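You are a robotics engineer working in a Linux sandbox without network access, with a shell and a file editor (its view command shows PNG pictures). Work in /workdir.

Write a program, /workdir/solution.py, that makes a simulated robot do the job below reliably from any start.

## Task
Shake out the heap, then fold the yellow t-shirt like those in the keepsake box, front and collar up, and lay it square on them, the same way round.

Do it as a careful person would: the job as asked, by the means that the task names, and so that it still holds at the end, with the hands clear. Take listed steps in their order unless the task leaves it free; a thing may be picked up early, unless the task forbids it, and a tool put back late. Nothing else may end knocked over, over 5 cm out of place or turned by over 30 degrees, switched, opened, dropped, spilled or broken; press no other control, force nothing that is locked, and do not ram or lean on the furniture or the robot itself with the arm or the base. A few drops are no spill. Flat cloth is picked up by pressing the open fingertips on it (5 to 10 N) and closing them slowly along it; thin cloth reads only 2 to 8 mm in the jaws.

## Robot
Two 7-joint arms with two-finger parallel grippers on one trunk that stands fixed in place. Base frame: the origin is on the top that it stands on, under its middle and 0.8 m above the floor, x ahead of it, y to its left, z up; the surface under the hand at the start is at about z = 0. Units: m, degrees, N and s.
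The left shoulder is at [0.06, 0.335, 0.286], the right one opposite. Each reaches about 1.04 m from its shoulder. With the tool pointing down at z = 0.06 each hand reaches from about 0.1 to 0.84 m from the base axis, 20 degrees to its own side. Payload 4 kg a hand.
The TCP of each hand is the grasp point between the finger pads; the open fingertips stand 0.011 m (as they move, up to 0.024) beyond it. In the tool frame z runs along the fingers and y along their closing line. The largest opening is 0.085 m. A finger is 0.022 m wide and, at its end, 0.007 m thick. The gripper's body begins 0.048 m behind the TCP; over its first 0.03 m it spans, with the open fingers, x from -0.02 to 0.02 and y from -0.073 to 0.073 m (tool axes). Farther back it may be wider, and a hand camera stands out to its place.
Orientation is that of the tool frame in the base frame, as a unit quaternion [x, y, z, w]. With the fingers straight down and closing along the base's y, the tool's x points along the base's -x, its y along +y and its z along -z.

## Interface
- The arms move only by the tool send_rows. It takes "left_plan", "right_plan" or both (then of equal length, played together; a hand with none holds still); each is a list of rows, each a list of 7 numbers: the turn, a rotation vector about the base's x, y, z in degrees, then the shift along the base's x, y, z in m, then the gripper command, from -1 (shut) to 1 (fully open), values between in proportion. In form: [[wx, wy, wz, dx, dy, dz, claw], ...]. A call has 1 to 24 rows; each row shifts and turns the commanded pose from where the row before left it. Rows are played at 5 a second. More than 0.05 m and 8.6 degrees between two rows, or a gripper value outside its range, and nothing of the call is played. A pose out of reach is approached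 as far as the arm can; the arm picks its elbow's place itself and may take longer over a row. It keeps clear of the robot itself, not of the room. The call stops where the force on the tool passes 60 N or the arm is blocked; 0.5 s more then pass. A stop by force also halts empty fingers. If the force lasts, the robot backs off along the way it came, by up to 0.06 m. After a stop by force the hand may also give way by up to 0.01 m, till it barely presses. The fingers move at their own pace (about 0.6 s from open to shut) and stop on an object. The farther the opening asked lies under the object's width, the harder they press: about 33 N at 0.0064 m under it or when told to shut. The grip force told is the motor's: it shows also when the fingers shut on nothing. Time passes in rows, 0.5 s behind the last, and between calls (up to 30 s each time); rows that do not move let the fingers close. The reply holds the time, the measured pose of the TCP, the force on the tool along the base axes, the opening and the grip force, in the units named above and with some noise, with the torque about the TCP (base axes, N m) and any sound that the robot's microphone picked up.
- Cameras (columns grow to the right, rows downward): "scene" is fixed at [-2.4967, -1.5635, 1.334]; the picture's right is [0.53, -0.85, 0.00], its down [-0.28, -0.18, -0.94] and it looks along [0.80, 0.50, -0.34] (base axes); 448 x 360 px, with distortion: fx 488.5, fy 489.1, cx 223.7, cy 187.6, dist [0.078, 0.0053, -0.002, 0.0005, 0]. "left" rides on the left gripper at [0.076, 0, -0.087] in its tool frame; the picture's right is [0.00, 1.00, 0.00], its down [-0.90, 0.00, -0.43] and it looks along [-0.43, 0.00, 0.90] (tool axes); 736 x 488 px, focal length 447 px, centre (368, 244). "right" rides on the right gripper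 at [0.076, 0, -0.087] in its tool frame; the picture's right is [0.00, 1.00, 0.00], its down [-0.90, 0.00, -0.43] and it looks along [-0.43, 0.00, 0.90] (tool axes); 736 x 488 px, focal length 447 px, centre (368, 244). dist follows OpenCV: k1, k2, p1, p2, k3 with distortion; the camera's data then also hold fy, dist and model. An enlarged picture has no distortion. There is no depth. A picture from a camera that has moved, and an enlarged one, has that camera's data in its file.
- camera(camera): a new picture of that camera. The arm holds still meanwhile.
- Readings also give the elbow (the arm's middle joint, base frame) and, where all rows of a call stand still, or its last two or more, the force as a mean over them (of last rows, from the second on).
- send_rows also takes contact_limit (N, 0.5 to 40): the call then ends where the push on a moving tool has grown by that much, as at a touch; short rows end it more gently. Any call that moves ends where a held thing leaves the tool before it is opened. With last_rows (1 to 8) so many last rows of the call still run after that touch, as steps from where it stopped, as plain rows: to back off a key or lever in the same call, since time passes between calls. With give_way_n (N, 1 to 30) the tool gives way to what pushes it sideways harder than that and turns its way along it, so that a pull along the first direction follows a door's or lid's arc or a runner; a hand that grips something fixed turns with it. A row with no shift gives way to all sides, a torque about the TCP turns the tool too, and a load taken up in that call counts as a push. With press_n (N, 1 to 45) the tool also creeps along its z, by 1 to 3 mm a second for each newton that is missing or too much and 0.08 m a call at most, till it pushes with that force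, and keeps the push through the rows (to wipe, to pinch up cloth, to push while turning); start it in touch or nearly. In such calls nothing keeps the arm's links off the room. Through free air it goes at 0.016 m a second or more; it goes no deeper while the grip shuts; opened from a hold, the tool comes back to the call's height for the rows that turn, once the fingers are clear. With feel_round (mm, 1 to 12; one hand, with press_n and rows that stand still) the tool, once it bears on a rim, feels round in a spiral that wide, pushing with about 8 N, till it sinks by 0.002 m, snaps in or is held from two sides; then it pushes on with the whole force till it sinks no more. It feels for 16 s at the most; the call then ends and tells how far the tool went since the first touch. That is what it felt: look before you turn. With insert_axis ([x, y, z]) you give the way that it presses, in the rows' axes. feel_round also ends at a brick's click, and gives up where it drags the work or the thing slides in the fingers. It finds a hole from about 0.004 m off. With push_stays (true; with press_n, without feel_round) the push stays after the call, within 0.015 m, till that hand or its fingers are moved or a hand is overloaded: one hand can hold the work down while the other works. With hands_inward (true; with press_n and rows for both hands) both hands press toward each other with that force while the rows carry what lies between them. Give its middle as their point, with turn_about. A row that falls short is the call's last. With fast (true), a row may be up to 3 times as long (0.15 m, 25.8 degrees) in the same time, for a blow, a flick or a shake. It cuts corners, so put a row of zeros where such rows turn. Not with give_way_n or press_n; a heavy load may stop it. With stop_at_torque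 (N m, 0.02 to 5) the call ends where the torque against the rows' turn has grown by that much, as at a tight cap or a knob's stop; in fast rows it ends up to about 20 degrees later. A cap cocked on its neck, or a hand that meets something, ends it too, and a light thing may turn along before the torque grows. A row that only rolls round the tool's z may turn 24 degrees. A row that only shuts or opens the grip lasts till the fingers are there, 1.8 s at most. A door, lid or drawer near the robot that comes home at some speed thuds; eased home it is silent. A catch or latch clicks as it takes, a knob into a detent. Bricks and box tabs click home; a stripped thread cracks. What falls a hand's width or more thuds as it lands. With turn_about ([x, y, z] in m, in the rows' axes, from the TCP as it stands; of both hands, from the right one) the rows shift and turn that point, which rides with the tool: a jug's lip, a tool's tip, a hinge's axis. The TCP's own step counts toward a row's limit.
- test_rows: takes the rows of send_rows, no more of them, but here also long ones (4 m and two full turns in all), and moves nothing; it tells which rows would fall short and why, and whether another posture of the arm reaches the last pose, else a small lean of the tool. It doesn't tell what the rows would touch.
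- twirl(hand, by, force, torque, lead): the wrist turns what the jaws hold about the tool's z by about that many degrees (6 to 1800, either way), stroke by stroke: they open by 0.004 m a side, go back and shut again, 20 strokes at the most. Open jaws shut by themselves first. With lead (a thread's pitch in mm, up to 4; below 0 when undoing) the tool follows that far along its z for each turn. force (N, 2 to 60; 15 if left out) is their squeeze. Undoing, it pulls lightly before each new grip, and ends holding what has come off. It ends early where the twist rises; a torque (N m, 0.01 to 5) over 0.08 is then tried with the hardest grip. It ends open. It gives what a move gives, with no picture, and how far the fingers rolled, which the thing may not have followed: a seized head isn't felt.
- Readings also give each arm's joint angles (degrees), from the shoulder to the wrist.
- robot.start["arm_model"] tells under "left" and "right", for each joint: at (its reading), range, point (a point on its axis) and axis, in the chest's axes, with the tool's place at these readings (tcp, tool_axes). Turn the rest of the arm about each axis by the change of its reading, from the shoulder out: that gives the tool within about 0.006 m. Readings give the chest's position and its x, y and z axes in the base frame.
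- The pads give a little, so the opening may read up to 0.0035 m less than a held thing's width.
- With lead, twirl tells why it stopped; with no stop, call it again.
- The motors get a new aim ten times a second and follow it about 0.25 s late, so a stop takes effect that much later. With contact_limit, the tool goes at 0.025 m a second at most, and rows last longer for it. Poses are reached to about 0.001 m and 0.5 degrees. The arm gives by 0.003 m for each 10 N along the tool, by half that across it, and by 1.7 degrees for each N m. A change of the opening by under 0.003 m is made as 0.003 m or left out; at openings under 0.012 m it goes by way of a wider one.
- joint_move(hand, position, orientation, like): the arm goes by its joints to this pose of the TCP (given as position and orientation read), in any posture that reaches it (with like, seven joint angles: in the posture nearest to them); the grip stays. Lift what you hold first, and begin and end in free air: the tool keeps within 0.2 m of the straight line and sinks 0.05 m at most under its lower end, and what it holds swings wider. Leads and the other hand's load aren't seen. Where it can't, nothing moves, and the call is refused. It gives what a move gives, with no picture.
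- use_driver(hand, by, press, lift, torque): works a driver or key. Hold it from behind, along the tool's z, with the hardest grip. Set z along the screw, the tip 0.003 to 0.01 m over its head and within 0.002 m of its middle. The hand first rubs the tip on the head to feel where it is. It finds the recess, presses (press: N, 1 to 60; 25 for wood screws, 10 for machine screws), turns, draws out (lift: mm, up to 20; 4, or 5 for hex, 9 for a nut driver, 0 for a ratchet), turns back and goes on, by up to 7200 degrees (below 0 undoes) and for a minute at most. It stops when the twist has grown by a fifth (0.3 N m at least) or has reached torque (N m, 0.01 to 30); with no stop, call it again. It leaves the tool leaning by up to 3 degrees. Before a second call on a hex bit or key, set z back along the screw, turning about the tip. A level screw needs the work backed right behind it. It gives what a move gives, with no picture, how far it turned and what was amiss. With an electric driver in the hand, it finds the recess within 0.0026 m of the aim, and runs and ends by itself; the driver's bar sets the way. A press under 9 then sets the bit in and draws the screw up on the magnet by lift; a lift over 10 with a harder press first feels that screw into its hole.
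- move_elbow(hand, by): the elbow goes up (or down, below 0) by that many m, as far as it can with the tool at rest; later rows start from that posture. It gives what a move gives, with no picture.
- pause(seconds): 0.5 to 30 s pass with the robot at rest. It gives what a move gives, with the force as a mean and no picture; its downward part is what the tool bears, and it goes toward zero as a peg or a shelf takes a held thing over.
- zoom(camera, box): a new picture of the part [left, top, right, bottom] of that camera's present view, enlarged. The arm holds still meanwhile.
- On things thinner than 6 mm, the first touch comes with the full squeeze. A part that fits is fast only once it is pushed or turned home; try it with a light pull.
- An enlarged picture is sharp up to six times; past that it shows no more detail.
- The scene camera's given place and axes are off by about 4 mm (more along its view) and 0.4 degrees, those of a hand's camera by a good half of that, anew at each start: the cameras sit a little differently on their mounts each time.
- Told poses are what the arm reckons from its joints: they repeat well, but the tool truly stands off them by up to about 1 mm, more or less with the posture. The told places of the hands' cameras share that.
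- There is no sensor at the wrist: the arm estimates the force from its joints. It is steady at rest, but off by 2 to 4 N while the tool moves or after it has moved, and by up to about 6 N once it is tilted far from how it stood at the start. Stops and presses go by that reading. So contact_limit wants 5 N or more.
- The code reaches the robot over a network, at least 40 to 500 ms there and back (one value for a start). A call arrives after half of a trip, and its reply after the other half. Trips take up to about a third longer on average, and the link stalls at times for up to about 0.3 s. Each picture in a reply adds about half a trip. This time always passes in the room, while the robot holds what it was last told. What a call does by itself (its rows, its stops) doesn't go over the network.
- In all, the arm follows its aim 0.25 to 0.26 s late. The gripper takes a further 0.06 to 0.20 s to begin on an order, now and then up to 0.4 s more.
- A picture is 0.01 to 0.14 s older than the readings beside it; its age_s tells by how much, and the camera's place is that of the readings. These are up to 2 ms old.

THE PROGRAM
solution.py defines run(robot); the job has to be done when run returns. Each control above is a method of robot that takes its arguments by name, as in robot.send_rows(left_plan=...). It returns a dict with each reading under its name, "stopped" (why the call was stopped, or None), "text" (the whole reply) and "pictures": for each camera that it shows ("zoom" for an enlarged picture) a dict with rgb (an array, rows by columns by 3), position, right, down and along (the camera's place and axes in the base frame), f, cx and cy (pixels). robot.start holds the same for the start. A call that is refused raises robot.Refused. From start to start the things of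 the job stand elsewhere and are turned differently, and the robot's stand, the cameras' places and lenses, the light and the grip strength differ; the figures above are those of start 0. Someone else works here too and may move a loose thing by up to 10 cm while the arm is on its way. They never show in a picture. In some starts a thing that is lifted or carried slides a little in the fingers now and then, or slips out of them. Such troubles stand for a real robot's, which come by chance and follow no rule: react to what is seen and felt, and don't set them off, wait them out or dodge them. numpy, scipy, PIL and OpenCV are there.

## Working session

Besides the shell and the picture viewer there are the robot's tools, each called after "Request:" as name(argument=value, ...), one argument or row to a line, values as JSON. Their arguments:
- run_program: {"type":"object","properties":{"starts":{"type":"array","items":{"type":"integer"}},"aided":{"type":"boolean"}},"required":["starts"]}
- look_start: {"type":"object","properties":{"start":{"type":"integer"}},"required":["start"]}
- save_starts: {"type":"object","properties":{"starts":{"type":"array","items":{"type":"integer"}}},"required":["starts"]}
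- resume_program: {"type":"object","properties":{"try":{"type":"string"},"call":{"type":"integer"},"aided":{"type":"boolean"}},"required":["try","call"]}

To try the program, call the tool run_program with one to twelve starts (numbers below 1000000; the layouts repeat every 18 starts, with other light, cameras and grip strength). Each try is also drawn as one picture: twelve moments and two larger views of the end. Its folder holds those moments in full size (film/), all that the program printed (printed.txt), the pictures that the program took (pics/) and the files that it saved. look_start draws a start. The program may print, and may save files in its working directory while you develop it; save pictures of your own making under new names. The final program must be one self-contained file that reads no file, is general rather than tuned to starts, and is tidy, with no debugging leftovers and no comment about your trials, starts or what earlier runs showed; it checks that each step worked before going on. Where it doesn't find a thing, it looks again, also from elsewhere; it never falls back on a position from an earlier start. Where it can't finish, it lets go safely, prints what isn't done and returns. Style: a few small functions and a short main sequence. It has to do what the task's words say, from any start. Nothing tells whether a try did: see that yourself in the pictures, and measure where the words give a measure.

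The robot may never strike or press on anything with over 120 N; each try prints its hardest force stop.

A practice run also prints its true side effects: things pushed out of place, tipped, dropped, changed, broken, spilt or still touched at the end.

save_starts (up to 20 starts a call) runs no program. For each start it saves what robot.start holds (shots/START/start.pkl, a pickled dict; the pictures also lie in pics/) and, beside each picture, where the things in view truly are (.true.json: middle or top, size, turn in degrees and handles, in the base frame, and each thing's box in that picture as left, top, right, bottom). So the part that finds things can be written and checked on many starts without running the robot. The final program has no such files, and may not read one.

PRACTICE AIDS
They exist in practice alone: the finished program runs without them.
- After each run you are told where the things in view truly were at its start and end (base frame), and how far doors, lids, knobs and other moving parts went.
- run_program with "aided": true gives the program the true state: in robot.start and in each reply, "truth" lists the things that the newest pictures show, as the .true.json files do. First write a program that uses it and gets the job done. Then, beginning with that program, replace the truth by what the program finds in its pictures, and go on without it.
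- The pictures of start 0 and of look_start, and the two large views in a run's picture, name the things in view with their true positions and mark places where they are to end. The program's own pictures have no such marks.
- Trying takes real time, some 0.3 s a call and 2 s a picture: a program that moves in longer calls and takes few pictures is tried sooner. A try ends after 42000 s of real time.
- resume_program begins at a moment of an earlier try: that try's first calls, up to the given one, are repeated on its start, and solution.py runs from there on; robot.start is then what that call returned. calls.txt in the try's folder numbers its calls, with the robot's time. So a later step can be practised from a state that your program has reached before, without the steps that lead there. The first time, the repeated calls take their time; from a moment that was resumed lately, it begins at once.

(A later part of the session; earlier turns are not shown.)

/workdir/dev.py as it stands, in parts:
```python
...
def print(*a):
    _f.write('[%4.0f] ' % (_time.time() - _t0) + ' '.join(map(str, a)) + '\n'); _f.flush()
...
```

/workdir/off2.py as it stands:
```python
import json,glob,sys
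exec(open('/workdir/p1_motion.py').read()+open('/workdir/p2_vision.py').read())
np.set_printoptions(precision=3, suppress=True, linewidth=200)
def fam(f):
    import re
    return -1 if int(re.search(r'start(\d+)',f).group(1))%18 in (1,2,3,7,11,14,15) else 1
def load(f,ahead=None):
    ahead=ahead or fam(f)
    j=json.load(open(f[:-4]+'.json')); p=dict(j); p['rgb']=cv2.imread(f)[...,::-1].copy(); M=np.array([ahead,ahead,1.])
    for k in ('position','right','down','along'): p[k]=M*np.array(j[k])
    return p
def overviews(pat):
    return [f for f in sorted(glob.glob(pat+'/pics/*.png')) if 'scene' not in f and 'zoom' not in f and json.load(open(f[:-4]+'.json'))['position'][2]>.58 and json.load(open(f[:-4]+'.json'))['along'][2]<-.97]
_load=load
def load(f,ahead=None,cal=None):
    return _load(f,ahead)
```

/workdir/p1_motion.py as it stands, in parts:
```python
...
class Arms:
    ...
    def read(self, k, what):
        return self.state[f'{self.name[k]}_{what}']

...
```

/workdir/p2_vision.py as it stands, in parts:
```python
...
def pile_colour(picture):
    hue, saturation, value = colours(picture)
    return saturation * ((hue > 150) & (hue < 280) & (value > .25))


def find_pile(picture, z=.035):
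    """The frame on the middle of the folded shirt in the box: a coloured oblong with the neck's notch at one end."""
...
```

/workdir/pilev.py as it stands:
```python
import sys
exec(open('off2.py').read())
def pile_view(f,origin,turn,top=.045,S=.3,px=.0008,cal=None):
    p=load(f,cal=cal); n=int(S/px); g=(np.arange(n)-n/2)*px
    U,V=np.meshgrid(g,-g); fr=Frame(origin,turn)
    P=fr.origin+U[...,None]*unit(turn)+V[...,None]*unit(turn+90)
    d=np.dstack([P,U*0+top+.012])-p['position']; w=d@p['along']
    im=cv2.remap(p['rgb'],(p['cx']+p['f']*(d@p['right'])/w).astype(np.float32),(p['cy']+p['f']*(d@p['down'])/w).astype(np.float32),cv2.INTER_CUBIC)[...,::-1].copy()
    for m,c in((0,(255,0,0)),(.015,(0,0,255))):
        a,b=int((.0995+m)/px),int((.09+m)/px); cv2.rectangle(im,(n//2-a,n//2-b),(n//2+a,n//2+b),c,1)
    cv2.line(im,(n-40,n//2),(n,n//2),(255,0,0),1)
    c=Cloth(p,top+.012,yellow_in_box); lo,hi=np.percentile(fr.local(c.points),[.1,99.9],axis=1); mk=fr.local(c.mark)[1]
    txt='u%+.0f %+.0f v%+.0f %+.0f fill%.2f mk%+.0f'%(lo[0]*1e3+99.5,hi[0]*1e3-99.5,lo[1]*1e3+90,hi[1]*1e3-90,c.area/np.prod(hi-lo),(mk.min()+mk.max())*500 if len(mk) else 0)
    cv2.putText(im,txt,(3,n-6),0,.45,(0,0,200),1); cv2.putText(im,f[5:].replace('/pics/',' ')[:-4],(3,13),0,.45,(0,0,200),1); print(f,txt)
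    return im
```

Request:
run_program(
  starts=[310,311,312,313,316,317,318,319,320,321,322,325],
)

```text
start 310: the program ran to its end; ended at 290 s after 109 calls; force stops 0; side effects: none; picture: runs/039_start310/film.png
truly, at the start (base frame, m): small yellow t-shirt middle [0.129, 0.103, 0.023], its own corners (two of the hem, then the upper outer ends) [[0.215, 0.131, 0.002], [0.139, 0.183, 0.015], [0.064, 0.185, 0.011], [0.173, 0.005, 0.001]], the middle of its top edge [0.018, 0.126, 0.015], 24% lying open; label printer print key middle [0.484, 0.597, 0.029], slid to -0.0 (shut 0.0, open 0.003); label printer z key middle [0.484, 0.651, 0.029], slid to -0.0 (shut 0.0, open 0.003); label printer y key middle [0.484, 0.673, 0.029], slid to -0.0 (shut 0.0, open 0.003); label printer r key middle [0.511, 0.628, 0.029], slid to -0.0 (shut 0.0, open 0.003); label printer q key middle [0.511, 0.651, 0.029], slid to -0.0 (shut 0.0, open 0.003); label printer x key middle [0.484, 0.696, 0.029], slid to -0.0 (shut 0.0, open 0.003); label printer p key middle [0.511, 0.673, 0.029], slid to -0.0 (shut 0.0, open 0.003); label printer i key middle [0.538, 0.628, 0.029], slid to -0.0 (shut 0.0, open 0.003); label printer o key middle [0.511, 0.696, 0.029], slid to -0.0 (shut 0.0, open 0.003); label printer delete key middle [0.538, 0.597, 0.029], slid to -0.0 (shut 0.0, open 0.003); label printer w key middle [0.484, 0.718, 0.029], slid to -0.0 (shut 0.0, open 0.003); label printer h key middle [0.538, 0.651, 0.029], slid to -0.0 (shut 0.0, open 0.003); rubber stamp middle [0.42, 0.51, 0.039], turned 90.0 degrees; label printer g key middle [0.538, 0.673, 0.029], slid to -0.0 (shut 0.0, open 0.003); label printer n key middle [0.511, 0.718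, 0.029], slid to -0.0 (shut 0.0, open 0.003)
truly, at the end (base frame, m): small yellow t-shirt middle [0.074, 0.53, 0.06], its own corners (two of the hem, then the upper outer ends) [[0.17, 0.555, 0.046], [0.151, 0.502, 0.055], [0.091, 0.567, 0.065], [0.075, 0.547, 0.047]], the middle of its top edge [0.167, 0.526, 0.058], 28% lying open; folded blue t-shirt middle [0.078, 0.526, 0.034], turned -89.0 degrees; folded pink t-shirt middle [0.074, 0.519, 0.014], turned -92.0 degrees; keepsake box middle [0.078, 0.52, 0.012], turned -90.0 degrees; embossing press lever middle [0.676, 0.16, 0.118], turned to -0.0 degrees (shut 0.0, open 48.0); embossing press middle [0.647, 0.16, 0.036], turned -90.0 degrees; loan card middle [0.28, 0.5, 0.001], turned -180.0 degrees; lease middle [0.05, 0.83, 0.0], its own corners [[0.155, 0.979, 0.0], [-0.055, 0.978, 0.0], [-0.055, 0.681, 0.0], [0.155, 0.682, 0.0]], 100% lying open; booklet stapler lever middle [0.67, -0.08, 0.102], turned to -0.0 degrees (shut 0.0, open 48.0); ink pad middle [0.32, 0.63, 0.008], turned -90.0 degrees
truly, parts that move: label printer print key slides from 0 (shut) to 3 (open) mm: -0 at the start, -0 to -0 on the way, -0 at the end; label printer z key slides from 0 (shut) to 3 (open) mm: -0 at the start, -0 to -0 on the way, -0 at the end; label printer y key slides from 0 (shut) to 3 (open) mm: -0 at the start, -0 to -0 on the way, -0 at the end; label printer r key slides from 0 (shut) to 3 (open) mm: -0 at the start, -0 to -0 on the way, -0 at the end; label printer q key slides from 0 (shut) to 3 (open) mm: -0 at the start, -0 to -0 on the way, -0 at the end; label printer x key slides from 0 (shut) to 3 (open) mm: -0 at the start, -0 to -0 on the way, -0 at the end; label printer p key slides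 from 0 (shut) to 3 (open) mm: -0 at the start, -0 to -0 on the way, -0 at the end; label printer i key slides from 0 (shut) to 3 (open) mm: -0 at the start, -0 to -0 on the way, -0 at the end
The yellow t-shirt lies folded on the pile.

start 311: the program ran to its end; ended at 680 s after 286 calls; force stops 0; side effects: none; picture: runs/039_start311/film.png
truly, at the start (base frame, m): small yellow t-shirt middle [0.103, 0.176, 0.023], its own corners (two of the hem, then the upper outer ends) [[0.186, 0.213, 0.002], [0.105, 0.256, 0.015], [0.03, 0.251, 0.011], [0.157, 0.083, 0.001]], the middle of its top edge [-0.009, 0.187, 0.015], 24% lying open; label printer z key middle [0.484, 0.651, 0.029], slid to -0.0 (shut 0.0, open 0.003); label printer print key middle [0.484, 0.597, 0.029], slid to -0.0 (shut 0.0, open 0.003); label printer y key middle [0.484, 0.673, 0.029], slid to -0.0 (shut 0.0, open 0.003); label printer r key middle [0.511, 0.628, 0.029], slid to -0.0 (shut 0.0, open 0.003); label printer x key middle [0.484, 0.696, 0.029], slid to -0.0 (shut 0.0, open 0.003); label printer q key middle [0.511, 0.651, 0.029], slid to -0.0 (shut 0.0, open 0.003); label printer p key middle [0.511, 0.673, 0.029], slid to -0.0 (shut 0.0, open 0.003); label printer w key middle [0.484, 0.718, 0.029], slid to -0.0 (shut 0.0, open 0.003); label printer o key middle [0.511, 0.696, 0.029], slid to -0.0 (shut 0.0, open 0.003); rubber stamp middle [0.42, 0.51, 0.039], turned 90.0 degrees; label printer i key middle [0.538, 0.628, 0.029], slid to -0.0 (shut 0.0, open 0.003); label printer h key middle [0.538, 0.651, 0.029], slid to -0.0 (shut 0.0, open 0.003); label printer delete key middle [0.538, 0.597, 0.029], slid to -0.0 (shut 0.0, open 0.003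); label printer g key middle [0.538, 0.673, 0.029], slid to -0.0 (shut 0.0, open 0.003); label printer n key middle [0.511, 0.718, 0.029], slid to -0.0 (shut 0.0, open 0.003)
truly, at the end (base frame, m): small yellow t-shirt middle [0.068, 0.531, 0.057], its own corners (two of the hem, then the upper outer ends) [[0.15, 0.546, 0.046], [0.153, 0.507, 0.055], [0.069, 0.544, 0.061], [0.068, 0.515, 0.046]], the middle of its top edge [0.162, 0.528, 0.059], 29% lying open; folded blue t-shirt middle [0.08, 0.525, 0.034], turned -90.0 degrees; folded pink t-shirt middle [0.075, 0.518, 0.014], turned -92.0 degrees; keepsake box middle [0.078, 0.52, 0.012], turned -90.0 degrees; embossing press lever middle [0.676, 0.16, 0.118], turned to -0.0 degrees (shut 0.0, open 48.0); embossing press middle [0.647, 0.16, 0.036], turned -90.0 degrees; loan card middle [0.28, 0.5, 0.001], turned -180.0 degrees; lease middle [0.05, 0.83, 0.0], its own corners [[0.155, 0.979, 0.0], [-0.055, 0.978, 0.0], [-0.055, 0.681, 0.0], [0.155, 0.682, 0.0]], 100% lying open; booklet stapler lever middle [0.67, -0.08, 0.102], turned to -0.0 degrees (shut 0.0, open 48.0); ink pad middle [0.32, 0.63, 0.008], turned -90.0 degrees
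truly, parts that move: label printer z key slides from 0 (shut) to 3 (open) mm: -0 at the start, -0 to -0 on the way, -0 at the end; label printer print key slides from 0 (shut) to 3 (open) mm: -0 at the start, -0 to -0 on the way, -0 at the end; label printer y key slides from 0 (shut) to 3 (open) mm: -0 at the start, -0 to -0 on the way, -0 at the end; label printer r key slides from 0 (shut) to 3 (open) mm: -0 at the start, -0 to -0 on the way, -0 at the end; label printer x key slides from 0 (shut) to 3 (open) mm: -0 at the start, -0 to -0 on the way, -0 at the end; label printer q key slides from 0 (shut) to 3 (open) mm: -0 at the start, -0 to -0 on the way, -0 at the end; label printer p key slides from 0 (shut) to 3 (open) mm: -0 at the start, -0 to -0 on the way, -0 at the end; label printer w key slides from 0 (shut) to 3 (open) mm: -0 at the start, -0 to -0 on the way, -0 at the end
Doing it again, because it is creased
The yellow t-shirt lies folded on the pile.

start 312: the program ran to its end; ended at 280 s after 108 calls; force stops 0; side effects: none; picture: runs/039_start312/film.png
truly, at the start (base frame, m): small yellow t-shirt middle [0.072, 0.167, 0.023], its own corners (two of the hem, then the upper outer ends) [[0.163, 0.173, 0.002], [0.103, 0.242, 0.015], [0.031, 0.263, 0.011], [0.092, 0.062, 0.001]], the middle of its top edge [-0.029, 0.217, 0.015], 24% lying open; label printer print key middle [0.484, 0.597, 0.029], slid to -0.0 (shut 0.0, open 0.003); label printer z key middle [0.484, 0.65, 0.029], slid to -0.0 (shut 0.0, open 0.003); label printer r key middle [0.511, 0.628, 0.029], slid to -0.0 (shut 0.0, open 0.003); label printer q key middle [0.511, 0.65, 0.029], slid to -0.0 (shut 0.0, open 0.003); label printer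 y key middle [0.484, 0.673, 0.029], slid to -0.0 (shut 0.0, open 0.003); label printer delete key middle [0.538, 0.597, 0.029], slid to -0.0 (shut 0.0, open 0.003); label printer i key middle [0.538, 0.628, 0.029], slid to -0.0 (shut 0.0, open 0.003); label printer p key middle [0.511, 0.673, 0.029], slid to -0.0 (shut 0.0, open 0.003); label printer h key middle [0.538, 0.65, 0.029], slid to -0.0 (shut 0.0, open 0.003); rubber stamp middle [0.42, 0.51, 0.039], turned 90.0 degrees; label printer x key middle [0.484, 0.695, 0.029], slid to -0.0 (shut 0.0, open 0.003); label printer g key middle [0.538, 0.673, 0.029], slid to -0.0 (shut 0.0, open 0.003); label printer o key middle [0.511, 0.695, 0.029], slid to -0.0 (shut 0.0, open 0.003); tape lid middle [0.605, 0.634, 0.053], turned to -0.0 degrees (shut 0.0, open 105.0); label printer w key middle [0.484, 0.718, 0.029], slid to -0.0 (shut 0.0, open 0.003)
truly, at the end (base frame, m): small yellow t-shirt middle [0.072, 0.519, 0.058], its own corners (two of the hem, then the upper outer ends) [[0.157, 0.516, 0.046], [0.143, 0.502, 0.046], [0.087, 0.554, 0.062], [0.087, 0.506, 0.052]], the middle of its top edge [0.172, 0.526, 0.05], 28% lying open; folded blue t-shirt middle [0.074, 0.517, 0.034], turned -89.0 degrees; folded pink t-shirt middle [0.069, 0.51, 0.014], turned -91.0 degrees; keepsake box middle [0.072, 0.512, 0.012], turned -89.0 degrees; embossing press lever middle [0.676, 0.16, 0.118], turned to -0.0 degrees (shut 0.0, open 48.0); embossing press middle [0.648, 0.16, 0.036], turned -90.0 degrees; loan card middle [0.28, 0.5, 0.001], turned -180.0 degrees; lease middle [0.05, 0.83, 0.0], its own corners [[0.155, 0.979, 0.0], [-0.055, 0.979, 0.0], [-0.055, 0.682, 0.0], [0.155, 0.682, 0.0]], 100% lying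 open; booklet stapler lever middle [0.67, -0.08, 0.102], turned to -0.0 degrees (shut 0.0, open 48.0)
truly, parts that move: label printer print key slides from 0 (shut) to 3 (open) mm: -0 at the start, -0 to -0 on the way, -0 at the end; label printer z key slides from 0 (shut) to 3 (open) mm: -0 at the start, -0 to -0 on the way, -0 at the end; label printer r key slides from 0 (shut) to 3 (open) mm: -0 at the start, -0 to -0 on the way, -0 at the end; label printer q key slides from 0 (shut) to 3 (open) mm: -0 at the start, -0 to -0 on the way, -0 at the end; label printer y key slides from 0 (shut) to 3 (open) mm: -0 at the start, -0 to -0 on the way, -0 at the end; label printer delete key slides from 0 (shut) to 3 (open) mm: -0 at the start, -0 to -0 on the way, -0 at the end; label printer i key slides from 0 (shut) to 3 (open) mm: -0 at the start, -0 to -0 on the way, -0 at the end; label printer p key slides from 0 (shut) to 3 (open) mm: -0 at the start, -0 to -0 on the way, -0 at the end
The yellow t-shirt lies folded on the pile.

start 313: the program ran to its end; ended at 303 s after 115 calls; force stops 0; side effects: none; picture: runs/039_start313/film.png
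truly, at the start (base frame, m): small yellow t-shirt middle [-0.018, -0.174, 0.023], its own corners (two of the hem, then the upper outer ends) [[-0.108, -0.187, 0.002], [-0.042, -0.251, 0.015], [0.031, -0.266, 0.011], [-0.046, -0.07, 0.001]], the middle of its top edge [0.087, -0.215, 0.015], 24% lying open
truly, at the end (base frame, m): small yellow t-shirt middle [0.027, -0.525, 0.061], its own corners (two of the hem, then the upper outer ends) [[-0.067, -0.554, 0.046], [-0.046, -0.515, 0.055], [0.024, -0.571, 0.072], [0.008, -0.531, 0.049]], the middle of its top edge [-0.071, -0.513, 0.059], 27% lying open; folded blue t-shirt middle [0.018, -0.525, 0.034], turned 90.0 degrees; folded pink t-shirt middle [0.024, -0.518, 0.014], turned 88.0 degrees; keepsake box middle [0.022, -0.52, 0.012], turned 90.0 degrees; embossing press lever middle [-0.576, -0.16, 0.118], turned to -0.0 degrees (shut 0.0, open 48.0); lease middle [0.05, -0.83, 0.0], its own corners [[-0.055, -0.978, 0.0], [0.155, -0.979, 0.0], [0.155, -0.682, 0.0], [-0.055, -0.681, 0.0]], 100% lying open; loan card middle [-0.18, -0.5, 0.001], turned 0.0 degrees; embossing press middle [-0.548, -0.16, 0.036], turned 90.0 degrees; ink pad middle [-0.22, -0.63, 0.008], turned 90.0 degrees
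truly, parts that move: embossing press lever turns from 0 (shut) to 48 (open) degrees: -0 at the start, -0 to -0 on the way, -0 at the end; hole punch lever turns from 0 (shut) to 48 (open) degrees: -0 at the start, -0 to -0 on the way, -0 at the end; label printer print key slides from 0 (shut) to 3 (open) mm: -0 at the start, -0 to -0 on the way, -0 at the end; label printer delete key slides from 0 (shut) to 3 (open) mm: -0 at the start, -0 to -0 on the way, -0 at the end; label printer r key slides from 0 (shut) to 3 (open) mm: -0 at the start, -0 to -0 on the way, -0 at the end; label printer z key slides from 0 (shut) to 3 (open) mm: -0 at the start, -0 to -0 on the way, -0 at the end; label printer i key slides from 0 (shut) to 3 (open) mm: -0 at the start, -0 to -0 on the way, -0 at the end; label printer q key slides from 0 (shut) to 3 (open) mm: -0 at the start, -0 to -0 on the way, -0 at the end
The yellow t-shirt lies folded on the pile.

start 316: the program ran to its end; ended at 30 s after 12 calls; force stops 0; side effects: none; picture: runs/039_start316/film.png
truly, at the start (base frame, m): small yellow t-shirt middle [0.077, 0.162, 0.023], its own corners (two of the hem, then the upper outer ends) [[0.16, 0.2, 0.002], [0.079, 0.243, 0.015], [0.005, 0.238, 0.011], [0.131, 0.07, 0.001]], the middle of its top edge [-0.035, 0.174, 0.015], 24% lying open; hole punch lever middle [0.638, 0.47, 0.114], turned to -0.0 degrees (shut 0.0, open 48.0); label printer delete key middle [0.488, 0.647, 0.029], slid to -0.0 (shut 0.0, open 0.003); tape lid middle [0.555, 0.684, 0.053], turned to -0.0 degrees (shut 0.0, open 105.0); label printer print key middle [0.434, 0.647, 0.029], slid to -0.0 (shut 0.0, open 0.003); label printer i key middle [0.488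, 0.678, 0.029], slid to -0.0 (shut 0.0, open 0.003); rubber stamp middle [0.37, 0.56, 0.039], turned 90.0 degrees; hole punch middle [0.598, 0.47, 0.034], turned -90.0 degrees; label printer r key middle [0.461, 0.678, 0.029], slid to -0.0 (shut 0.0, open 0.003); label printer h key middle [0.488, 0.7, 0.029], slid to -0.0 (shut 0.0, open 0.003); label printer q key middle [0.461, 0.7, 0.029], slid to -0.0 (shut 0.0, open 0.003); label printer z key middle [0.434, 0.7, 0.029], slid to -0.0 (shut 0.0, open 0.003); label printer g key middle [0.488, 0.723, 0.029], slid to -0.0 (shut 0.0, open 0.003); label printer p key middle [0.461, 0.723, 0.029], slid to -0.0 (shut 0.0, open 0.003); label printer y key middle [0.434, 0.723, 0.029], slid to -0.0 (shut 0.0, open 0.003); label printer f key middle [0.488, 0.745, 0.029], slid to -0.0 (shut 0.0, open 0.003)
truly, at the end (base frame, m): small yellow t-shirt middle [0.077, 0.162, 0.023], its own corners (two of the hem, then the upper outer ends) [[0.16, 0.2, 0.002], [0.079, 0.243, 0.015], [0.005, 0.238, 0.011], [0.131, 0.07, 0.001]], the middle of its top edge [-0.035, 0.174, 0.015], 24% lying open; rubber stamp middle [0.37, 0.56, 0.039], turned 90.0 degrees; pencil sharpener middle [0.55, -0.45, 0.063], turned -90.0 degrees; box tag middle [0.25, -0.46, 0.001], turned -86.0 degrees; shavings drawer middle [0.514, -0.45, 0.028], slid to 0.0 (shut 0.0, open 0.052); eyelet press lever middle [0.593, -0.27, 0.13], turned to -0.0 degrees (shut 0.0, open 48.0); booklet middle [0.25, -0.31, 0.003], turned -97.0 degrees; booklet middle [0.25, -0.31, 0.001], turned -86.0 degrees; box tag middle [0.25, -0.535, 0.001], turned -95.0 degrees; loan card middle [0.23, 0.55, 0.001], turned -180.0 degrees; hole punch lever middle [0.638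, 0.47, 0.114], turned to -0.0 degrees (shut 0.0, open 48.0); drawing pencil middle [0.37, -0.619, 0.004], turned 90.0 degrees; drawing pencil middle [0.4, -0.619, 0.004], turned 90.0 degrees; drawing pencil middle [0.43, -0.619, 0.004], turned 90.0 degrees; staple strip middle [0.41, -0.19, 0.003], turned 90.0 degrees; staple strip middle [0.44, -0.19, 0.003], turned 90.0 degrees
truly, parts that move: hole punch lever turns from 0 (shut) to 48 (open) degrees: -0 at the start, -0 to -0 on the way, -0 at the end; label printer delete key slides from 0 (shut) to 3 (open) mm: -0 at the start, -0 to -0 on the way, -0 at the end; tape lid turns from 0 (shut) to 105 (open) degrees: -0 at the start, -0 to -0 on the way, -0 at the end; label printer print key slides from 0 (shut) to 3 (open) mm: -0 at the start, -0 to -0 on the way, -0 at the end; label printer i key slides from 0 (shut) to 3 (open) mm: -0 at the start, -0 to -0 on the way, -0 at the end; label printer r key slides from 0 (shut) to 3 (open) mm: -0 at the start, -0 to -0 on the way, -0 at the end; label printer h key slides from 0 (shut) to 3 (open) mm: -0 at the start, -0 to -0 on the way, -0 at the end; label printer q key slides from 0 (shut) to 3 (open) mm: -0 at the start, -0 to -0 on the way, -0 at the end
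Not done: the yellow t-shirt is not neatly folded on the pile, because the collars in the box point a way that the hands cannot lay.

start 317: the program ran to its end; ended at 424 s after 160 calls; force stops 0; side effects: none; picture: runs/039_start317/film.png
truly, at the start (base frame, m): small yellow t-shirt middle [-0.037, -0.163, 0.023], its own corners (two of the hem, then the upper outer ends) [[-0.114, -0.21, 0.002], [-0.029, -0.243, 0.015], [0.044, -0.229, 0.011], [-0.102, -0.078, 0.001]], the middle of its top edge [0.076, -0.16, 0.015], 24% lying open
truly, at the end (base frame, m): small yellow t-shirt middle [0.023, -0.526, 0.059], its own corners (two of the hem, then the upper outer ends) [[-0.057, -0.529, 0.046], [-0.06, -0.51, 0.046], [0.013, -0.56, 0.066], [-0.002, -0.518, 0.046]], the middle of its top edge [-0.077, -0.53, 0.053], 26% lying open; folded blue t-shirt middle [0.019, -0.525, 0.034], turned 90.0 degrees; folded pink t-shirt middle [0.025, -0.518, 0.014], turned 88.0 degrees; keepsake box middle [0.022, -0.52, 0.012], turned 90.0 degrees; embossing press lever middle [-0.576, -0.16, 0.118], turned to -0.0 degrees (shut 0.0, open 48.0); loan card middle [-0.18, -0.5, 0.001], turned 0.0 degrees; embossing press middle [-0.548, -0.16, 0.036], turned 90.0 degrees; lease middle [0.05, -0.83, 0.0], its own corners [[-0.055, -0.978, 0.0], [0.155, -0.979, 0.0], [0.155, -0.682, 0.0], [-0.055, -0.681, 0.0]], 100% lying open; ink pad middle [-0.22, -0.63, 0.008], turned 90.0 degrees
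truly, parts that move: embossing press lever turns from 0 (shut) to 48 (open) degrees: -0 at the start, -0 to -0 on the way, -0 at the end; hole punch lever turns from 0 (shut) to 48 (open) degrees: -0 at the start, -0 to -0 on the way, -0 at the end; booklet stapler lever turns from 0 (shut) to 48 (open) degrees: -0 at the start, -0 to -0 on the way, -0 at the end; label printer print key slides from 0 (shut) to 3 (open) mm: -0 at the start, -0 to -0 on the way, -0 at the end; label printer z key slides from 0 (shut) to 3 (open) mm: -0 at the start, -0 to -0 on the way, -0 at the end; label printer y key slides from 0 (shut) to 3 (open) mm: -0 at the start, -0 to -0 on the way, -0 at the end; label printer delete key slides from 0 (shut) to 3 (open) mm: -0 at the start, -0 to -0 on the way, -0 at the end; tape lid turns from 0 (shut) to 105 (open) degrees: -0 at the start, -0 to -0 on the way, -0 at the end
The yellow t-shirt lies folded on the pile.

start 318: the program ran to its end; ended at 266 s after 108 calls; force stops 0; side effects: none; picture: runs/039_start318/film.png
truly, at the start (base frame, m): small yellow t-shirt middle [0.106, 0.168, 0.023], its own corners (two of the hem, then the upper outer ends) [[0.186, 0.211, 0.002], [0.102, 0.248, 0.015], [0.028, 0.237, 0.011], [0.168, 0.08, 0.001]], the middle of its top edge [-0.006, 0.171, 0.015], 24% lying open; label printer print key middle [0.484, 0.597, 0.029], slid to -0.0 (shut 0.0, open 0.003); label printer z key middle [0.484, 0.65, 0.029], slid to -0.0 (shut 0.0, open 0.003); label printer y key middle [0.484, 0.673, 0.029], slid to -0.0 (shut 0.0, open 0.003); label printer r key middle [0.511, 0.628, 0.029], slid to -0.0 (shut 0.0, open 0.003); label printer q key middle [0.511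, 0.65, 0.029], slid to -0.0 (shut 0.0, open 0.003); label printer x key middle [0.484, 0.695, 0.029], slid to -0.0 (shut 0.0, open 0.003); label printer p key middle [0.511, 0.673, 0.029], slid to -0.0 (shut 0.0, open 0.003); label printer i key middle [0.538, 0.628, 0.029], slid to -0.0 (shut 0.0, open 0.003); label printer delete key middle [0.538, 0.597, 0.029], slid to -0.0 (shut 0.0, open 0.003); label printer h key middle [0.538, 0.65, 0.029], slid to -0.0 (shut 0.0, open 0.003); rubber stamp middle [0.42, 0.51, 0.039], turned 90.0 degrees; label printer o key middle [0.511, 0.695, 0.029], slid to -0.0 (shut 0.0, open 0.003); label printer w key middle [0.484, 0.718, 0.029], slid to -0.0 (shut 0.0, open 0.003); label printer g key middle [0.538, 0.673, 0.029], slid to -0.0 (shut 0.0, open 0.003); label printer n key middle [0.511, 0.718, 0.029], slid to -0.0 (shut 0.0, open 0.003)
truly, at the end (base frame, m): small yellow t-shirt middle [0.076, 0.53, 0.058], its own corners (two of the hem, then the upper outer ends) [[0.169, 0.55, 0.046], [0.16, 0.506, 0.055], [0.074, 0.561, 0.056], [0.098, 0.523, 0.045]], the middle of its top edge [0.172, 0.526, 0.059], 28% lying open; folded blue t-shirt middle [0.08, 0.525, 0.034], turned -90.0 degrees; folded pink t-shirt middle [0.075, 0.518, 0.014], turned -92.0 degrees; keepsake box middle [0.078, 0.52, 0.012], turned -90.0 degrees; embossing press lever middle [0.676, 0.16, 0.118], turned to -0.0 degrees (shut 0.0, open 48.0); embossing press middle [0.648, 0.16, 0.036], turned -90.0 degrees; loan card middle [0.28, 0.5, 0.001], turned -180.0 degrees; lease middle [0.05, 0.83, 0.0], its own corners [[0.155, 0.979, 0.0], [-0.055, 0.979, 0.0], [-0.055, 0.682, 0.0], [0.155, 0.682, 0.0]], 100% lying open; booklet stapler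 lever middle [0.67, -0.08, 0.102], turned to -0.0 degrees (shut 0.0, open 48.0); ink pad middle [0.32, 0.63, 0.008], turned -90.0 degrees
truly, parts that move: label printer print key slides from 0 (shut) to 3 (open) mm: -0 at the start, -0 to -0 on the way, -0 at the end; label printer z key slides from 0 (shut) to 3 (open) mm: -0 at the start, -0 to -0 on the way, -0 at the end; label printer y key slides from 0 (shut) to 3 (open) mm: -0 at the start, -0 to -0 on the way, -0 at the end; label printer r key slides from 0 (shut) to 3 (open) mm: -0 at the start, -0 to -0 on the way, -0 at the end; label printer q key slides from 0 (shut) to 3 (open) mm: -0 at the start, -0 to -0 on the way, -0 at the end; label printer x key slides from 0 (shut) to 3 (open) mm: -0 at the start, -0 to -0 on the way, -0 at the end; label printer p key slides from 0 (shut) to 3 (open) mm: -0 at the start, -0 to -0 on the way, -0 at the end; label printer i key slides from 0 (shut) to 3 (open) mm: -0 at the start, -0 to -0 on the way, -0 at the end
The yellow t-shirt lies folded on the pile.

start 319: the program ran to its end; ended at 376 s after 154 calls; force stops 0; side effects: none; picture: runs/039_start319/film.png
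truly, at the start (base frame, m): small yellow t-shirt middle [0.124, 0.188, 0.023], its own corners (two of the hem, then the upper outer ends) [[0.198, 0.241, 0.002], [0.11, 0.268, 0.015], [0.038, 0.247, 0.011], [0.196, 0.109, 0.001]], the middle of its top edge [0.012, 0.177, 0.015], 24% lying open; rubber stamp middle [0.42, 0.51, 0.039], turned 90.0 degrees; label printer print key middle [0.484, 0.597, 0.029], slid to -0.0 (shut 0.0, open 0.003); hole punch lever middle [0.688, 0.42, 0.114], turned to -0.0 degrees (shut 0.0, open 48.0); label printer delete key middle [0.538, 0.597, 0.029], slid to -0.0 (shut 0.0, open 0.003); label printer r key middle [0.511, 0.628, 0.029], slid to -0.0 (shut 0.0, open 0.003); label printer z key middle [0.484, 0.65, 0.029], slid to -0.0 (shut 0.0, open 0.003); loan card middle [0.28, 0.5, 0.001], turned -180.0 degrees; label printer i key middle [0.538, 0.628, 0.029], slid to -0.0 (shut 0.0, open 0.003); label printer q key middle [0.511, 0.65, 0.029], slid to -0.0 (shut 0.0, open 0.003); embossing press lever middle [0.676, 0.16, 0.118], turned to -0.0 degrees (shut 0.0, open 48.0); label printer y key middle [0.484, 0.673, 0.029], slid to -0.0 (shut 0.0, open 0.003); label printer h key middle [0.538, 0.65, 0.029], slid to -0.0 (shut 0.0, open 0.003); tape lid middle [0.605, 0.634, 0.053], turned to -0.0 degrees (shut 0.0, open 105.0); label printer p key middle [0.511, 0.673, 0.029], slid to -0.0 (shut 0.0, open 0.003); ink pad middle [0.32, 0.63, 0.008], turned -90.0 degrees
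truly, at the end (base frame, m): small yellow t-shirt middle [0.074, 0.523, 0.06], its own corners (two of the hem, then the upper outer ends) [[0.144, 0.522, 0.046], [0.135, 0.485, 0.049], [0.082, 0.548, 0.065], [0.11, 0.516, 0.046]], the middle of its top edge [0.173, 0.529, 0.046], 27% lying open; folded blue t-shirt middle [0.08, 0.526, 0.034], turned -89.0 degrees; folded pink t-shirt middle [0.075, 0.518, 0.014], turned -92.0 degrees; keepsake box middle [0.078, 0.52, 0.012], turned -90.0 degrees; embossing press lever middle [0.676, 0.16, 0.118], turned to -0.0 degrees (shut 0.0, open 48.0); embossing press middle [0.648, 0.16, 0.036], turned -90.0 degrees; loan card middle [0.28, 0.5, 0.001], turned -180.0 degrees; lease middle [0.05, 0.83, 0.0], its own corners [[0.155, 0.979, 0.0], [-0.055, 0.979, 0.0], [-0.055, 0.682, 0.0], [0.155, 0.682, 0.0]], 100% lying open; booklet stapler lever middle [0.67, -0.08, 0.102], turned to -0.0 degrees (shut 0.0, open 48.0); ink pad middle [0.32, 0.63, 0.008], turned -90.0 degrees
truly, parts that move: label printer print key slides from 0 (shut) to 3 (open) mm: -0 at the start, -0 to -0 on the way, -0 at the end; hole punch lever turns from 0 (shut) to 48 (open) degrees: -0 at the start, -0 to -0 on the way, -0 at the end; label printer delete key slides from 0 (shut) to 3 (open) mm: -0 at the start, -0 to -0 on the way, -0 at the end; label printer r key slides from 0 (shut) to 3 (open) mm: -0 at the start, -0 to -0 on the way, -0 at the end; label printer z key slides from 0 (shut) to 3 (open) mm: -0 at the start, -0 to -0 on the way, -0 at the end; label printer i key slides from 0 (shut) to 3 (open) mm: -0 at the start, -0 to -0 on the way, -0 at the end; label printer q key slides from 0 (shut) to 3 (open) mm: -0 at the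 start, -0 to -0 on the way, -0 at the end; embossing press lever turns from 0 (shut) to 48 (open) degrees: -0 at the start, -0 to -0 on the way, -0 at the end
The yellow t-shirt lies folded on the pile.

start 320: the program ran to its end; ended at 310 s after 115 calls; force stops 0; side effects: none; picture: runs/039_start320/film.png
truly, at the start (base frame, m): small yellow t-shirt middle [0.054, -0.177, 0.023], its own corners (two of the hem, then the upper outer ends) [[-0.032, -0.209, 0.002], [0.046, -0.257, 0.015], [0.121, -0.257, 0.011], [0.006, -0.081, 0.001]], the middle of its top edge [0.165, -0.196, 0.015], 24% lying open
truly, at the end (base frame, m): small yellow t-shirt middle [0.027, -0.575, 0.057], its own corners (two of the hem, then the upper outer ends) [[-0.059, -0.601, 0.046], [-0.038, -0.531, 0.049], [0.001, -0.598, 0.053], [0.028, -0.567, 0.046]], the middle of its top edge [-0.064, -0.581, 0.054], 30% lying open; folded blue t-shirt middle [0.019, -0.575, 0.034], turned 91.0 degrees; folded pink t-shirt middle [0.023, -0.568, 0.014], turned 89.0 degrees; keepsake box middle [0.022, -0.57, 0.012], turned 90.0 degrees; embossing press lever middle [-0.576, -0.21, 0.118], turned to -0.0 degrees (shut 0.0, open 48.0); loan card middle [-0.18, -0.55, 0.001], turned 0.0 degrees; lease middle [0.05, -0.88, 0.0], its own corners [[-0.055, -1.029, 0.0], [0.155, -1.029, 0.0], [0.155, -0.732, 0.0], [-0.055, -0.732, 0.0]], 100% lying open; booklet stapler lever middle [-0.57, 0.03, 0.102], turned to -0.0 degrees (shut 0.0, open 48.0); embossing press middle [-0.548, -0.21, 0.036], turned 90.0 degrees; ink pad middle [-0.22, -0.68, 0.008], turned 90.0 degrees
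truly, parts that move: embossing press lever turns from 0 (shut) to 48 (open) degrees: -0 at the start, -0 to -0 on the way, -0 at the end; booklet stapler lever turns from 0 (shut) to 48 (open) degrees: -0 at the start, -0 to -0 on the way, -0 at the end; hole punch lever turns from 0 (shut) to 48 (open) degrees: -0 at the start, -0 to -0 on the way, -0 at the end; eyelet press lever turns from 0 (shut) to 48 (open) degrees: -0 at the start, -0 to -0 on the way, -0 at the end; sharpener crank turns from 0 (shut) to 360 (open) degrees: 0 at the start, 0 to 0 on the way, 0 at the end; shavings drawer slides from 0 (shut) to 52 (open) mm: 0 at the start, 0 to 0 on the way, 0 at the end; label printer print key slides from 0 (shut) to 3 (open) mm: -0 at the start, -0 to -0 on the way, -0 at the end; label printer delete key slides from 0 (shut) to 3 (open) mm: -0 at the start, -0 to -0 on the way, -0 at the end
The yellow t-shirt lies folded on the pile.

start 321: the program ran to its end; ended at 375 s after 143 calls; force stops 0; side effects: none; picture: runs/039_start321/film.png
truly, at the start (base frame, m): small yellow t-shirt middle [0.042, -0.176, 0.023], its own corners (two of the hem, then the upper outer ends) [[-0.04, -0.215, 0.002], [0.041, -0.256, 0.015], [0.116, -0.249, 0.011], [-0.016, -0.085, 0.001]], the middle of its top edge [0.154, -0.184, 0.015], 24% lying open
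truly, at the end (base frame, m): small yellow t-shirt middle [0.018, -0.525, 0.061], its own corners (two of the hem, then the upper outer ends) [[-0.081, -0.581, 0.043], [-0.072, -0.499, 0.054], [0.005, -0.538, 0.065], [0.03, -0.516, 0.046]], the middle of its top edge [-0.07, -0.527, 0.056], 28% lying open; folded blue t-shirt middle [0.016, -0.524, 0.034], turned 90.0 degrees; folded pink t-shirt middle [0.021, -0.517, 0.014], turned 88.0 degrees; keepsake box middle [0.022, -0.52, 0.012], turned 90.0 degrees; embossing press lever middle [-0.576, -0.16, 0.118], turned to -0.0 degrees (shut 0.0, open 48.0); loan card middle [-0.18, -0.5, 0.001], turned 0.0 degrees; embossing press middle [-0.548, -0.16, 0.036], turned 90.0 degrees; lease middle [0.05, -0.83, 0.0], its own corners [[-0.055, -0.979, 0.0], [0.155, -0.979, 0.0], [0.155, -0.682, 0.0], [-0.055, -0.682, 0.0]], 100% lying open; ink pad middle [-0.22, -0.63, 0.008], turned 90.0 degrees
truly, parts that move: embossing press lever turns from 0 (shut) to 48 (open) degrees: -0 at the start, -0 to -0 on the way, -0 at the end; hole punch lever turns from 0 (shut) to 48 (open) degrees: -0 at the start, -0 to -0 on the way, -0 at the end; booklet stapler lever turns from 0 (shut) to 48 (open) degrees: -0 at the start, -0 to -0 on the way, -0 at the end; eyelet press lever turns from 0 (shut) to 48 (open) degrees: -0 at the start, -0 to -0 on the way, -0 at the end; shavings drawer slides from 0 (shut) to 52 (open) mm: 0 at the start, 0 to 0 on the way, 0 at the end; sharpener crank turns from 0 (shut) to 360 (open) degrees: 0 at the start, 0 to 0 on the way, 0 at the end; label printer delete key slides from 0 (shut) to 3 (open) mm: -0 at the start, -0 to -0 on the way, -0 at the end; label printer print key slides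 from 0 (shut) to 3 (open) mm: -0 at the start, -0 to -0 on the way, -0 at the end
The yellow t-shirt lies folded on the pile.

start 322: the program ran to its end; ended at 260 s after 108 calls; force stops 0; side effects: none; picture: runs/039_start322/film.png
truly, at the start (base frame, m): small yellow t-shirt middle [0.14, 0.136, 0.023], its own corners (two of the hem, then the upper outer ends) [[0.231, 0.124, 0.002], [0.185, 0.203, 0.015], [0.118, 0.238, 0.011], [0.139, 0.028, 0.001]], the middle of its top edge [0.051, 0.204, 0.015], 24% lying open; rubber stamp middle [0.42, 0.51, 0.039], turned 90.0 degrees; hole punch lever middle [0.688, 0.42, 0.114], turned to -0.0 degrees (shut 0.0, open 48.0); label printer print key middle [0.484, 0.597, 0.029], slid to -0.0 (shut 0.0, open 0.003); label printer delete key middle [0.538, 0.597, 0.029], slid to -0.0 (shut 0.0, open 0.003); label printer r key middle [0.511, 0.628, 0.029], slid to -0.0 (shut 0.0, open 0.003); label printer i key middle [0.538, 0.628, 0.029], slid to -0.0 (shut 0.0, open 0.003); label printer z key middle [0.484, 0.651, 0.029], slid to -0.0 (shut 0.0, open 0.003); tape lid middle [0.605, 0.634, 0.053], turned to -0.0 degrees (shut 0.0, open 105.0); label printer q key middle [0.511, 0.651, 0.029], slid to -0.0 (shut 0.0, open 0.003); label printer h key middle [0.538, 0.651, 0.029], slid to -0.0 (shut 0.0, open 0.003); label printer y key middle [0.484, 0.673, 0.029], slid to -0.0 (shut 0.0, open 0.003); label printer p key middle [0.511, 0.673, 0.029], slid to -0.0 (shut 0.0, open 0.003); label printer g key middle [0.538, 0.673, 0.029], slid to -0.0 (shut 0.0, open 0.003); label printer x key middle [0.484, 0.696, 0.029], slid to -0.0 (shut 0.0, open 0.003); label printer o key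 middle [0.511, 0.696, 0.029], slid to -0.0 (shut 0.0, open 0.003)
truly, at the end (base frame, m): small yellow t-shirt middle [0.07, 0.528, 0.059], its own corners (two of the hem, then the upper outer ends) [[0.134, 0.544, 0.046], [0.13, 0.487, 0.06], [0.087, 0.554, 0.064], [0.091, 0.539, 0.052]], the middle of its top edge [0.173, 0.526, 0.046], 29% lying open; folded blue t-shirt middle [0.08, 0.525, 0.034], turned -89.0 degrees; folded pink t-shirt middle [0.074, 0.519, 0.014], turned -92.0 degrees; keepsake box middle [0.078, 0.52, 0.012], turned -90.0 degrees; embossing press lever middle [0.676, 0.16, 0.118], turned to -0.0 degrees (shut 0.0, open 48.0); embossing press middle [0.647, 0.16, 0.036], turned -90.0 degrees; lease middle [0.05, 0.83, 0.0], its own corners [[0.155, 0.979, 0.0], [-0.055, 0.978, 0.0], [-0.055, 0.681, 0.0], [0.155, 0.682, 0.0]], 100% lying open; loan card middle [0.28, 0.5, 0.001], turned -180.0 degrees; booklet stapler lever middle [0.67, -0.08, 0.102], turned to -0.0 degrees (shut 0.0, open 48.0); ink pad middle [0.32, 0.63, 0.008], turned -90.0 degrees
truly, parts that move: hole punch lever turns from 0 (shut) to 48 (open) degrees: -0 at the start, -0 to -0 on the way, -0 at the end; label printer print key slides from 0 (shut) to 3 (open) mm: -0 at the start, -0 to -0 on the way, -0 at the end; label printer delete key slides from 0 (shut) to 3 (open) mm: -0 at the start, -0 to -0 on the way, -0 at the end; label printer r key slides from 0 (shut) to 3 (open) mm: -0 at the start, -0 to -0 on the way, -0 at the end; label printer i key slides from 0 (shut) to 3 (open) mm: -0 at the start, -0 to -0 on the way, -0 at the end; label printer z key slides from 0 (shut) to 3 (open) mm: -0 at the start, -0 to -0 on the way, -0 at the end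; tape lid turns from 0 (shut) to 105 (open) degrees: -0 at the start, -0 to -0 on the way, -0 at the end; label printer q key slides from 0 (shut) to 3 (open) mm: -0 at the start, -0 to -0 on the way, -0 at the end
The yellow t-shirt lies folded on the pile.

start 325: the program ran to its end; ended at 308 s after 115 calls; force stops 0; side effects: none; picture: runs/039_start325/film.png
truly, at the start (base frame, m): small yellow t-shirt middle [0.011, -0.164, 0.023], its own corners (two of the hem, then the upper outer ends) [[-0.065, -0.214, 0.002], [0.021, -0.244, 0.015], [0.094, -0.226, 0.011], [-0.058, -0.082, 0.001]], the middle of its top edge [0.123, -0.157, 0.015], 24% lying open
truly, at the end (base frame, m): small yellow t-shirt middle [0.028, -0.526, 0.058], its own corners (two of the hem, then the upper outer ends) [[-0.046, -0.545, 0.046], [-0.047, -0.514, 0.046], [-0.001, -0.563, 0.055], [0.031, -0.515, 0.051]], the middle of its top edge [-0.075, -0.53, 0.047], 29% lying open; folded blue t-shirt middle [0.02, -0.526, 0.034], turned 91.0 degrees; folded pink t-shirt middle [0.025, -0.519, 0.014], turned 89.0 degrees; keepsake box middle [0.022, -0.52, 0.012], turned 90.0 degrees; embossing press lever middle [-0.576, -0.16, 0.118], turned to -0.0 degrees (shut 0.0, open 48.0); loan card middle [-0.18, -0.5, 0.001], turned 0.0 degrees; embossing press middle [-0.548, -0.16, 0.036], turned 90.0 degrees; lease middle [0.05, -0.83, 0.0], its own corners [[-0.055, -0.978, 0.0], [0.155, -0.979, 0.0], [0.155, -0.682, 0.0], [-0.055, -0.681, 0.0]], 100% lying open; ink pad middle [-0.22, -0.63, 0.008], turned 90.0 degrees
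truly, parts that move: booklet stapler lever turns from 0 (shut) to 48 (open) degrees: -0 at the start, -0 to -0 on the way, -0 at the end; eyelet press lever turns from 0 (shut) to 48 (open) degrees: -0 at the start, -0 to -0 on the way, -0 at the end; staple tray slides from 0 (shut) to 48 (open) mm: 0 at the start, 0 to 0 on the way, 0 at the end; shavings drawer slides from 0 (shut) to 52 (open) mm: 0 at the start, 0 to 0 on the way, 0 at the end; sharpener crank turns from 0 (shut) to 360 (open) degrees: 0 at the start, 0 to 0 on the way, 0 at the end; hole punch lever turns from 0 (shut) to 48 (open) degrees: -0 at the start, -0 to -0 on the way, -0 at the end; embossing press lever turns from 0 (shut) to 48 (open) degrees: -0 at the start, -0 to -0 on the way, -0 at the end; label printer delete key slides from 0 (shut) to 3 (open) mm: -0 at the start, -0 to -0 on the way, -0 at the end
The yellow t-shirt lies folded on the pile.
```

```bash
cd /workdir; ls runs/039_start316/pics; python3 lays.py '039*'; python3 - <<'E'
import cv2,glob,numpy as np
exec(open('off2.py').read())
fs=[f for f in sorted(glob.glob('runs/039_start316/pics/*.png')) if '/000_' not in f]
ims=[]
for f in fs:
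    p=load(f,1); r=find_pile(p); print(f,r and vars(r))
    ims.append(np.vstack([p['rgb'][...,::-1],cv2.applyColorMap((pile_colour(p)*500).clip(0,255).astype(np.uint8),cv2.COLORMAP_JET)]))
cv2.imwrite('my/b.png',np.hstack(ims))
E
```

```text
000_left.json
000_left.png
000_right.json
000_right.png
000_scene.json
000_scene.png
006_left.json
006_left.png
007_right.json
007_right.png
runs/039_start310/pics/141_left.png u+2 -2 v+6 +9 fill0.91 mk-1
    +v [77, 90, 98, 97] -v [-75, -82, -85] rough 0.05 None
runs/039_start311/pics/222_left.png u+1 -5 v+2 +0 fill0.89 mk-7
    +v [65, 83, 83, 90] -v [-87, -86, -89] rough 0.14 it is creased
runs/039_start311/pics/334_left.png u-6 -9 v+3 +12 fill0.94 mk+1
    +v [99, 101, 101, 97] -v [-85, -83, -86] rough 0.08 None
runs/039_start312/pics/140_left.png u+2 +4 v+5 +4 fill0.92 mk+7
    +v [71, 82, 90, 94] -v [-82, -84, -83] rough 0.06 None
runs/039_start313/pics/147_right.png u-2 -5 v+5 +0 fill0.91 mk-10
    +v [67, 83, 89, 80] -v [-83, -85, -84] rough 0.11 None
runs/039_start317/pics/198_right.png u+0 +4 v+6 -9 fill0.92 mk-1
    +v [68, 74, 79, 80] -v [-81, -82, -83] rough 0.05 None
runs/039_start318/pics/138_left.png u+5 +0 v+7 +7 fill0.93 mk-1
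    +v [86, 89, 94, 97] -v [-81, -82, -80] rough 0.08 None
runs/039_start319/pics/192_left.png u+1 +0 v+2 -5 fill0.93 mk+4
    +v [73, 79, 85, 84] -v [-86, -84, -86] rough 0.07 None
runs/039_start320/pics/148_right.png u-0 -2 v-3 +9 fill0.93 mk-3
    +v [90, 94, 99, 100] -v [-85, -91, -94] rough 0.07 None
runs/039_start321/pics/179_right.png u+13 +4 v-4 +2 fill0.92 mk-6
    +v [72, 91, 87, 84] -v [-84, -88, -94] rough 0.11 None
runs/039_start322/pics/139_left.png u-8 +3 v+3 +1 fill0.92 mk+2
    +v [79, 84, 89, 91] -v [-83, -85, -87] rough 0.09 None
runs/039_start325/pics/148_right.png u-4 +1 v+1 +2 fill0.91 mk-2
    +v [82, 86, 90, 92] -v [-87, -85, -86] rough 0.06 None
runs/039_start316/pics/006_left.png {'origin': array([0.025, 0.577]), 'turn': -89.95516813546419, 'width': np.float64(0.18745877072151312), 'length': np.float64(0.16452326425819597), 'top': 0.035}
runs/039_start316/pics/007_right.png None
```

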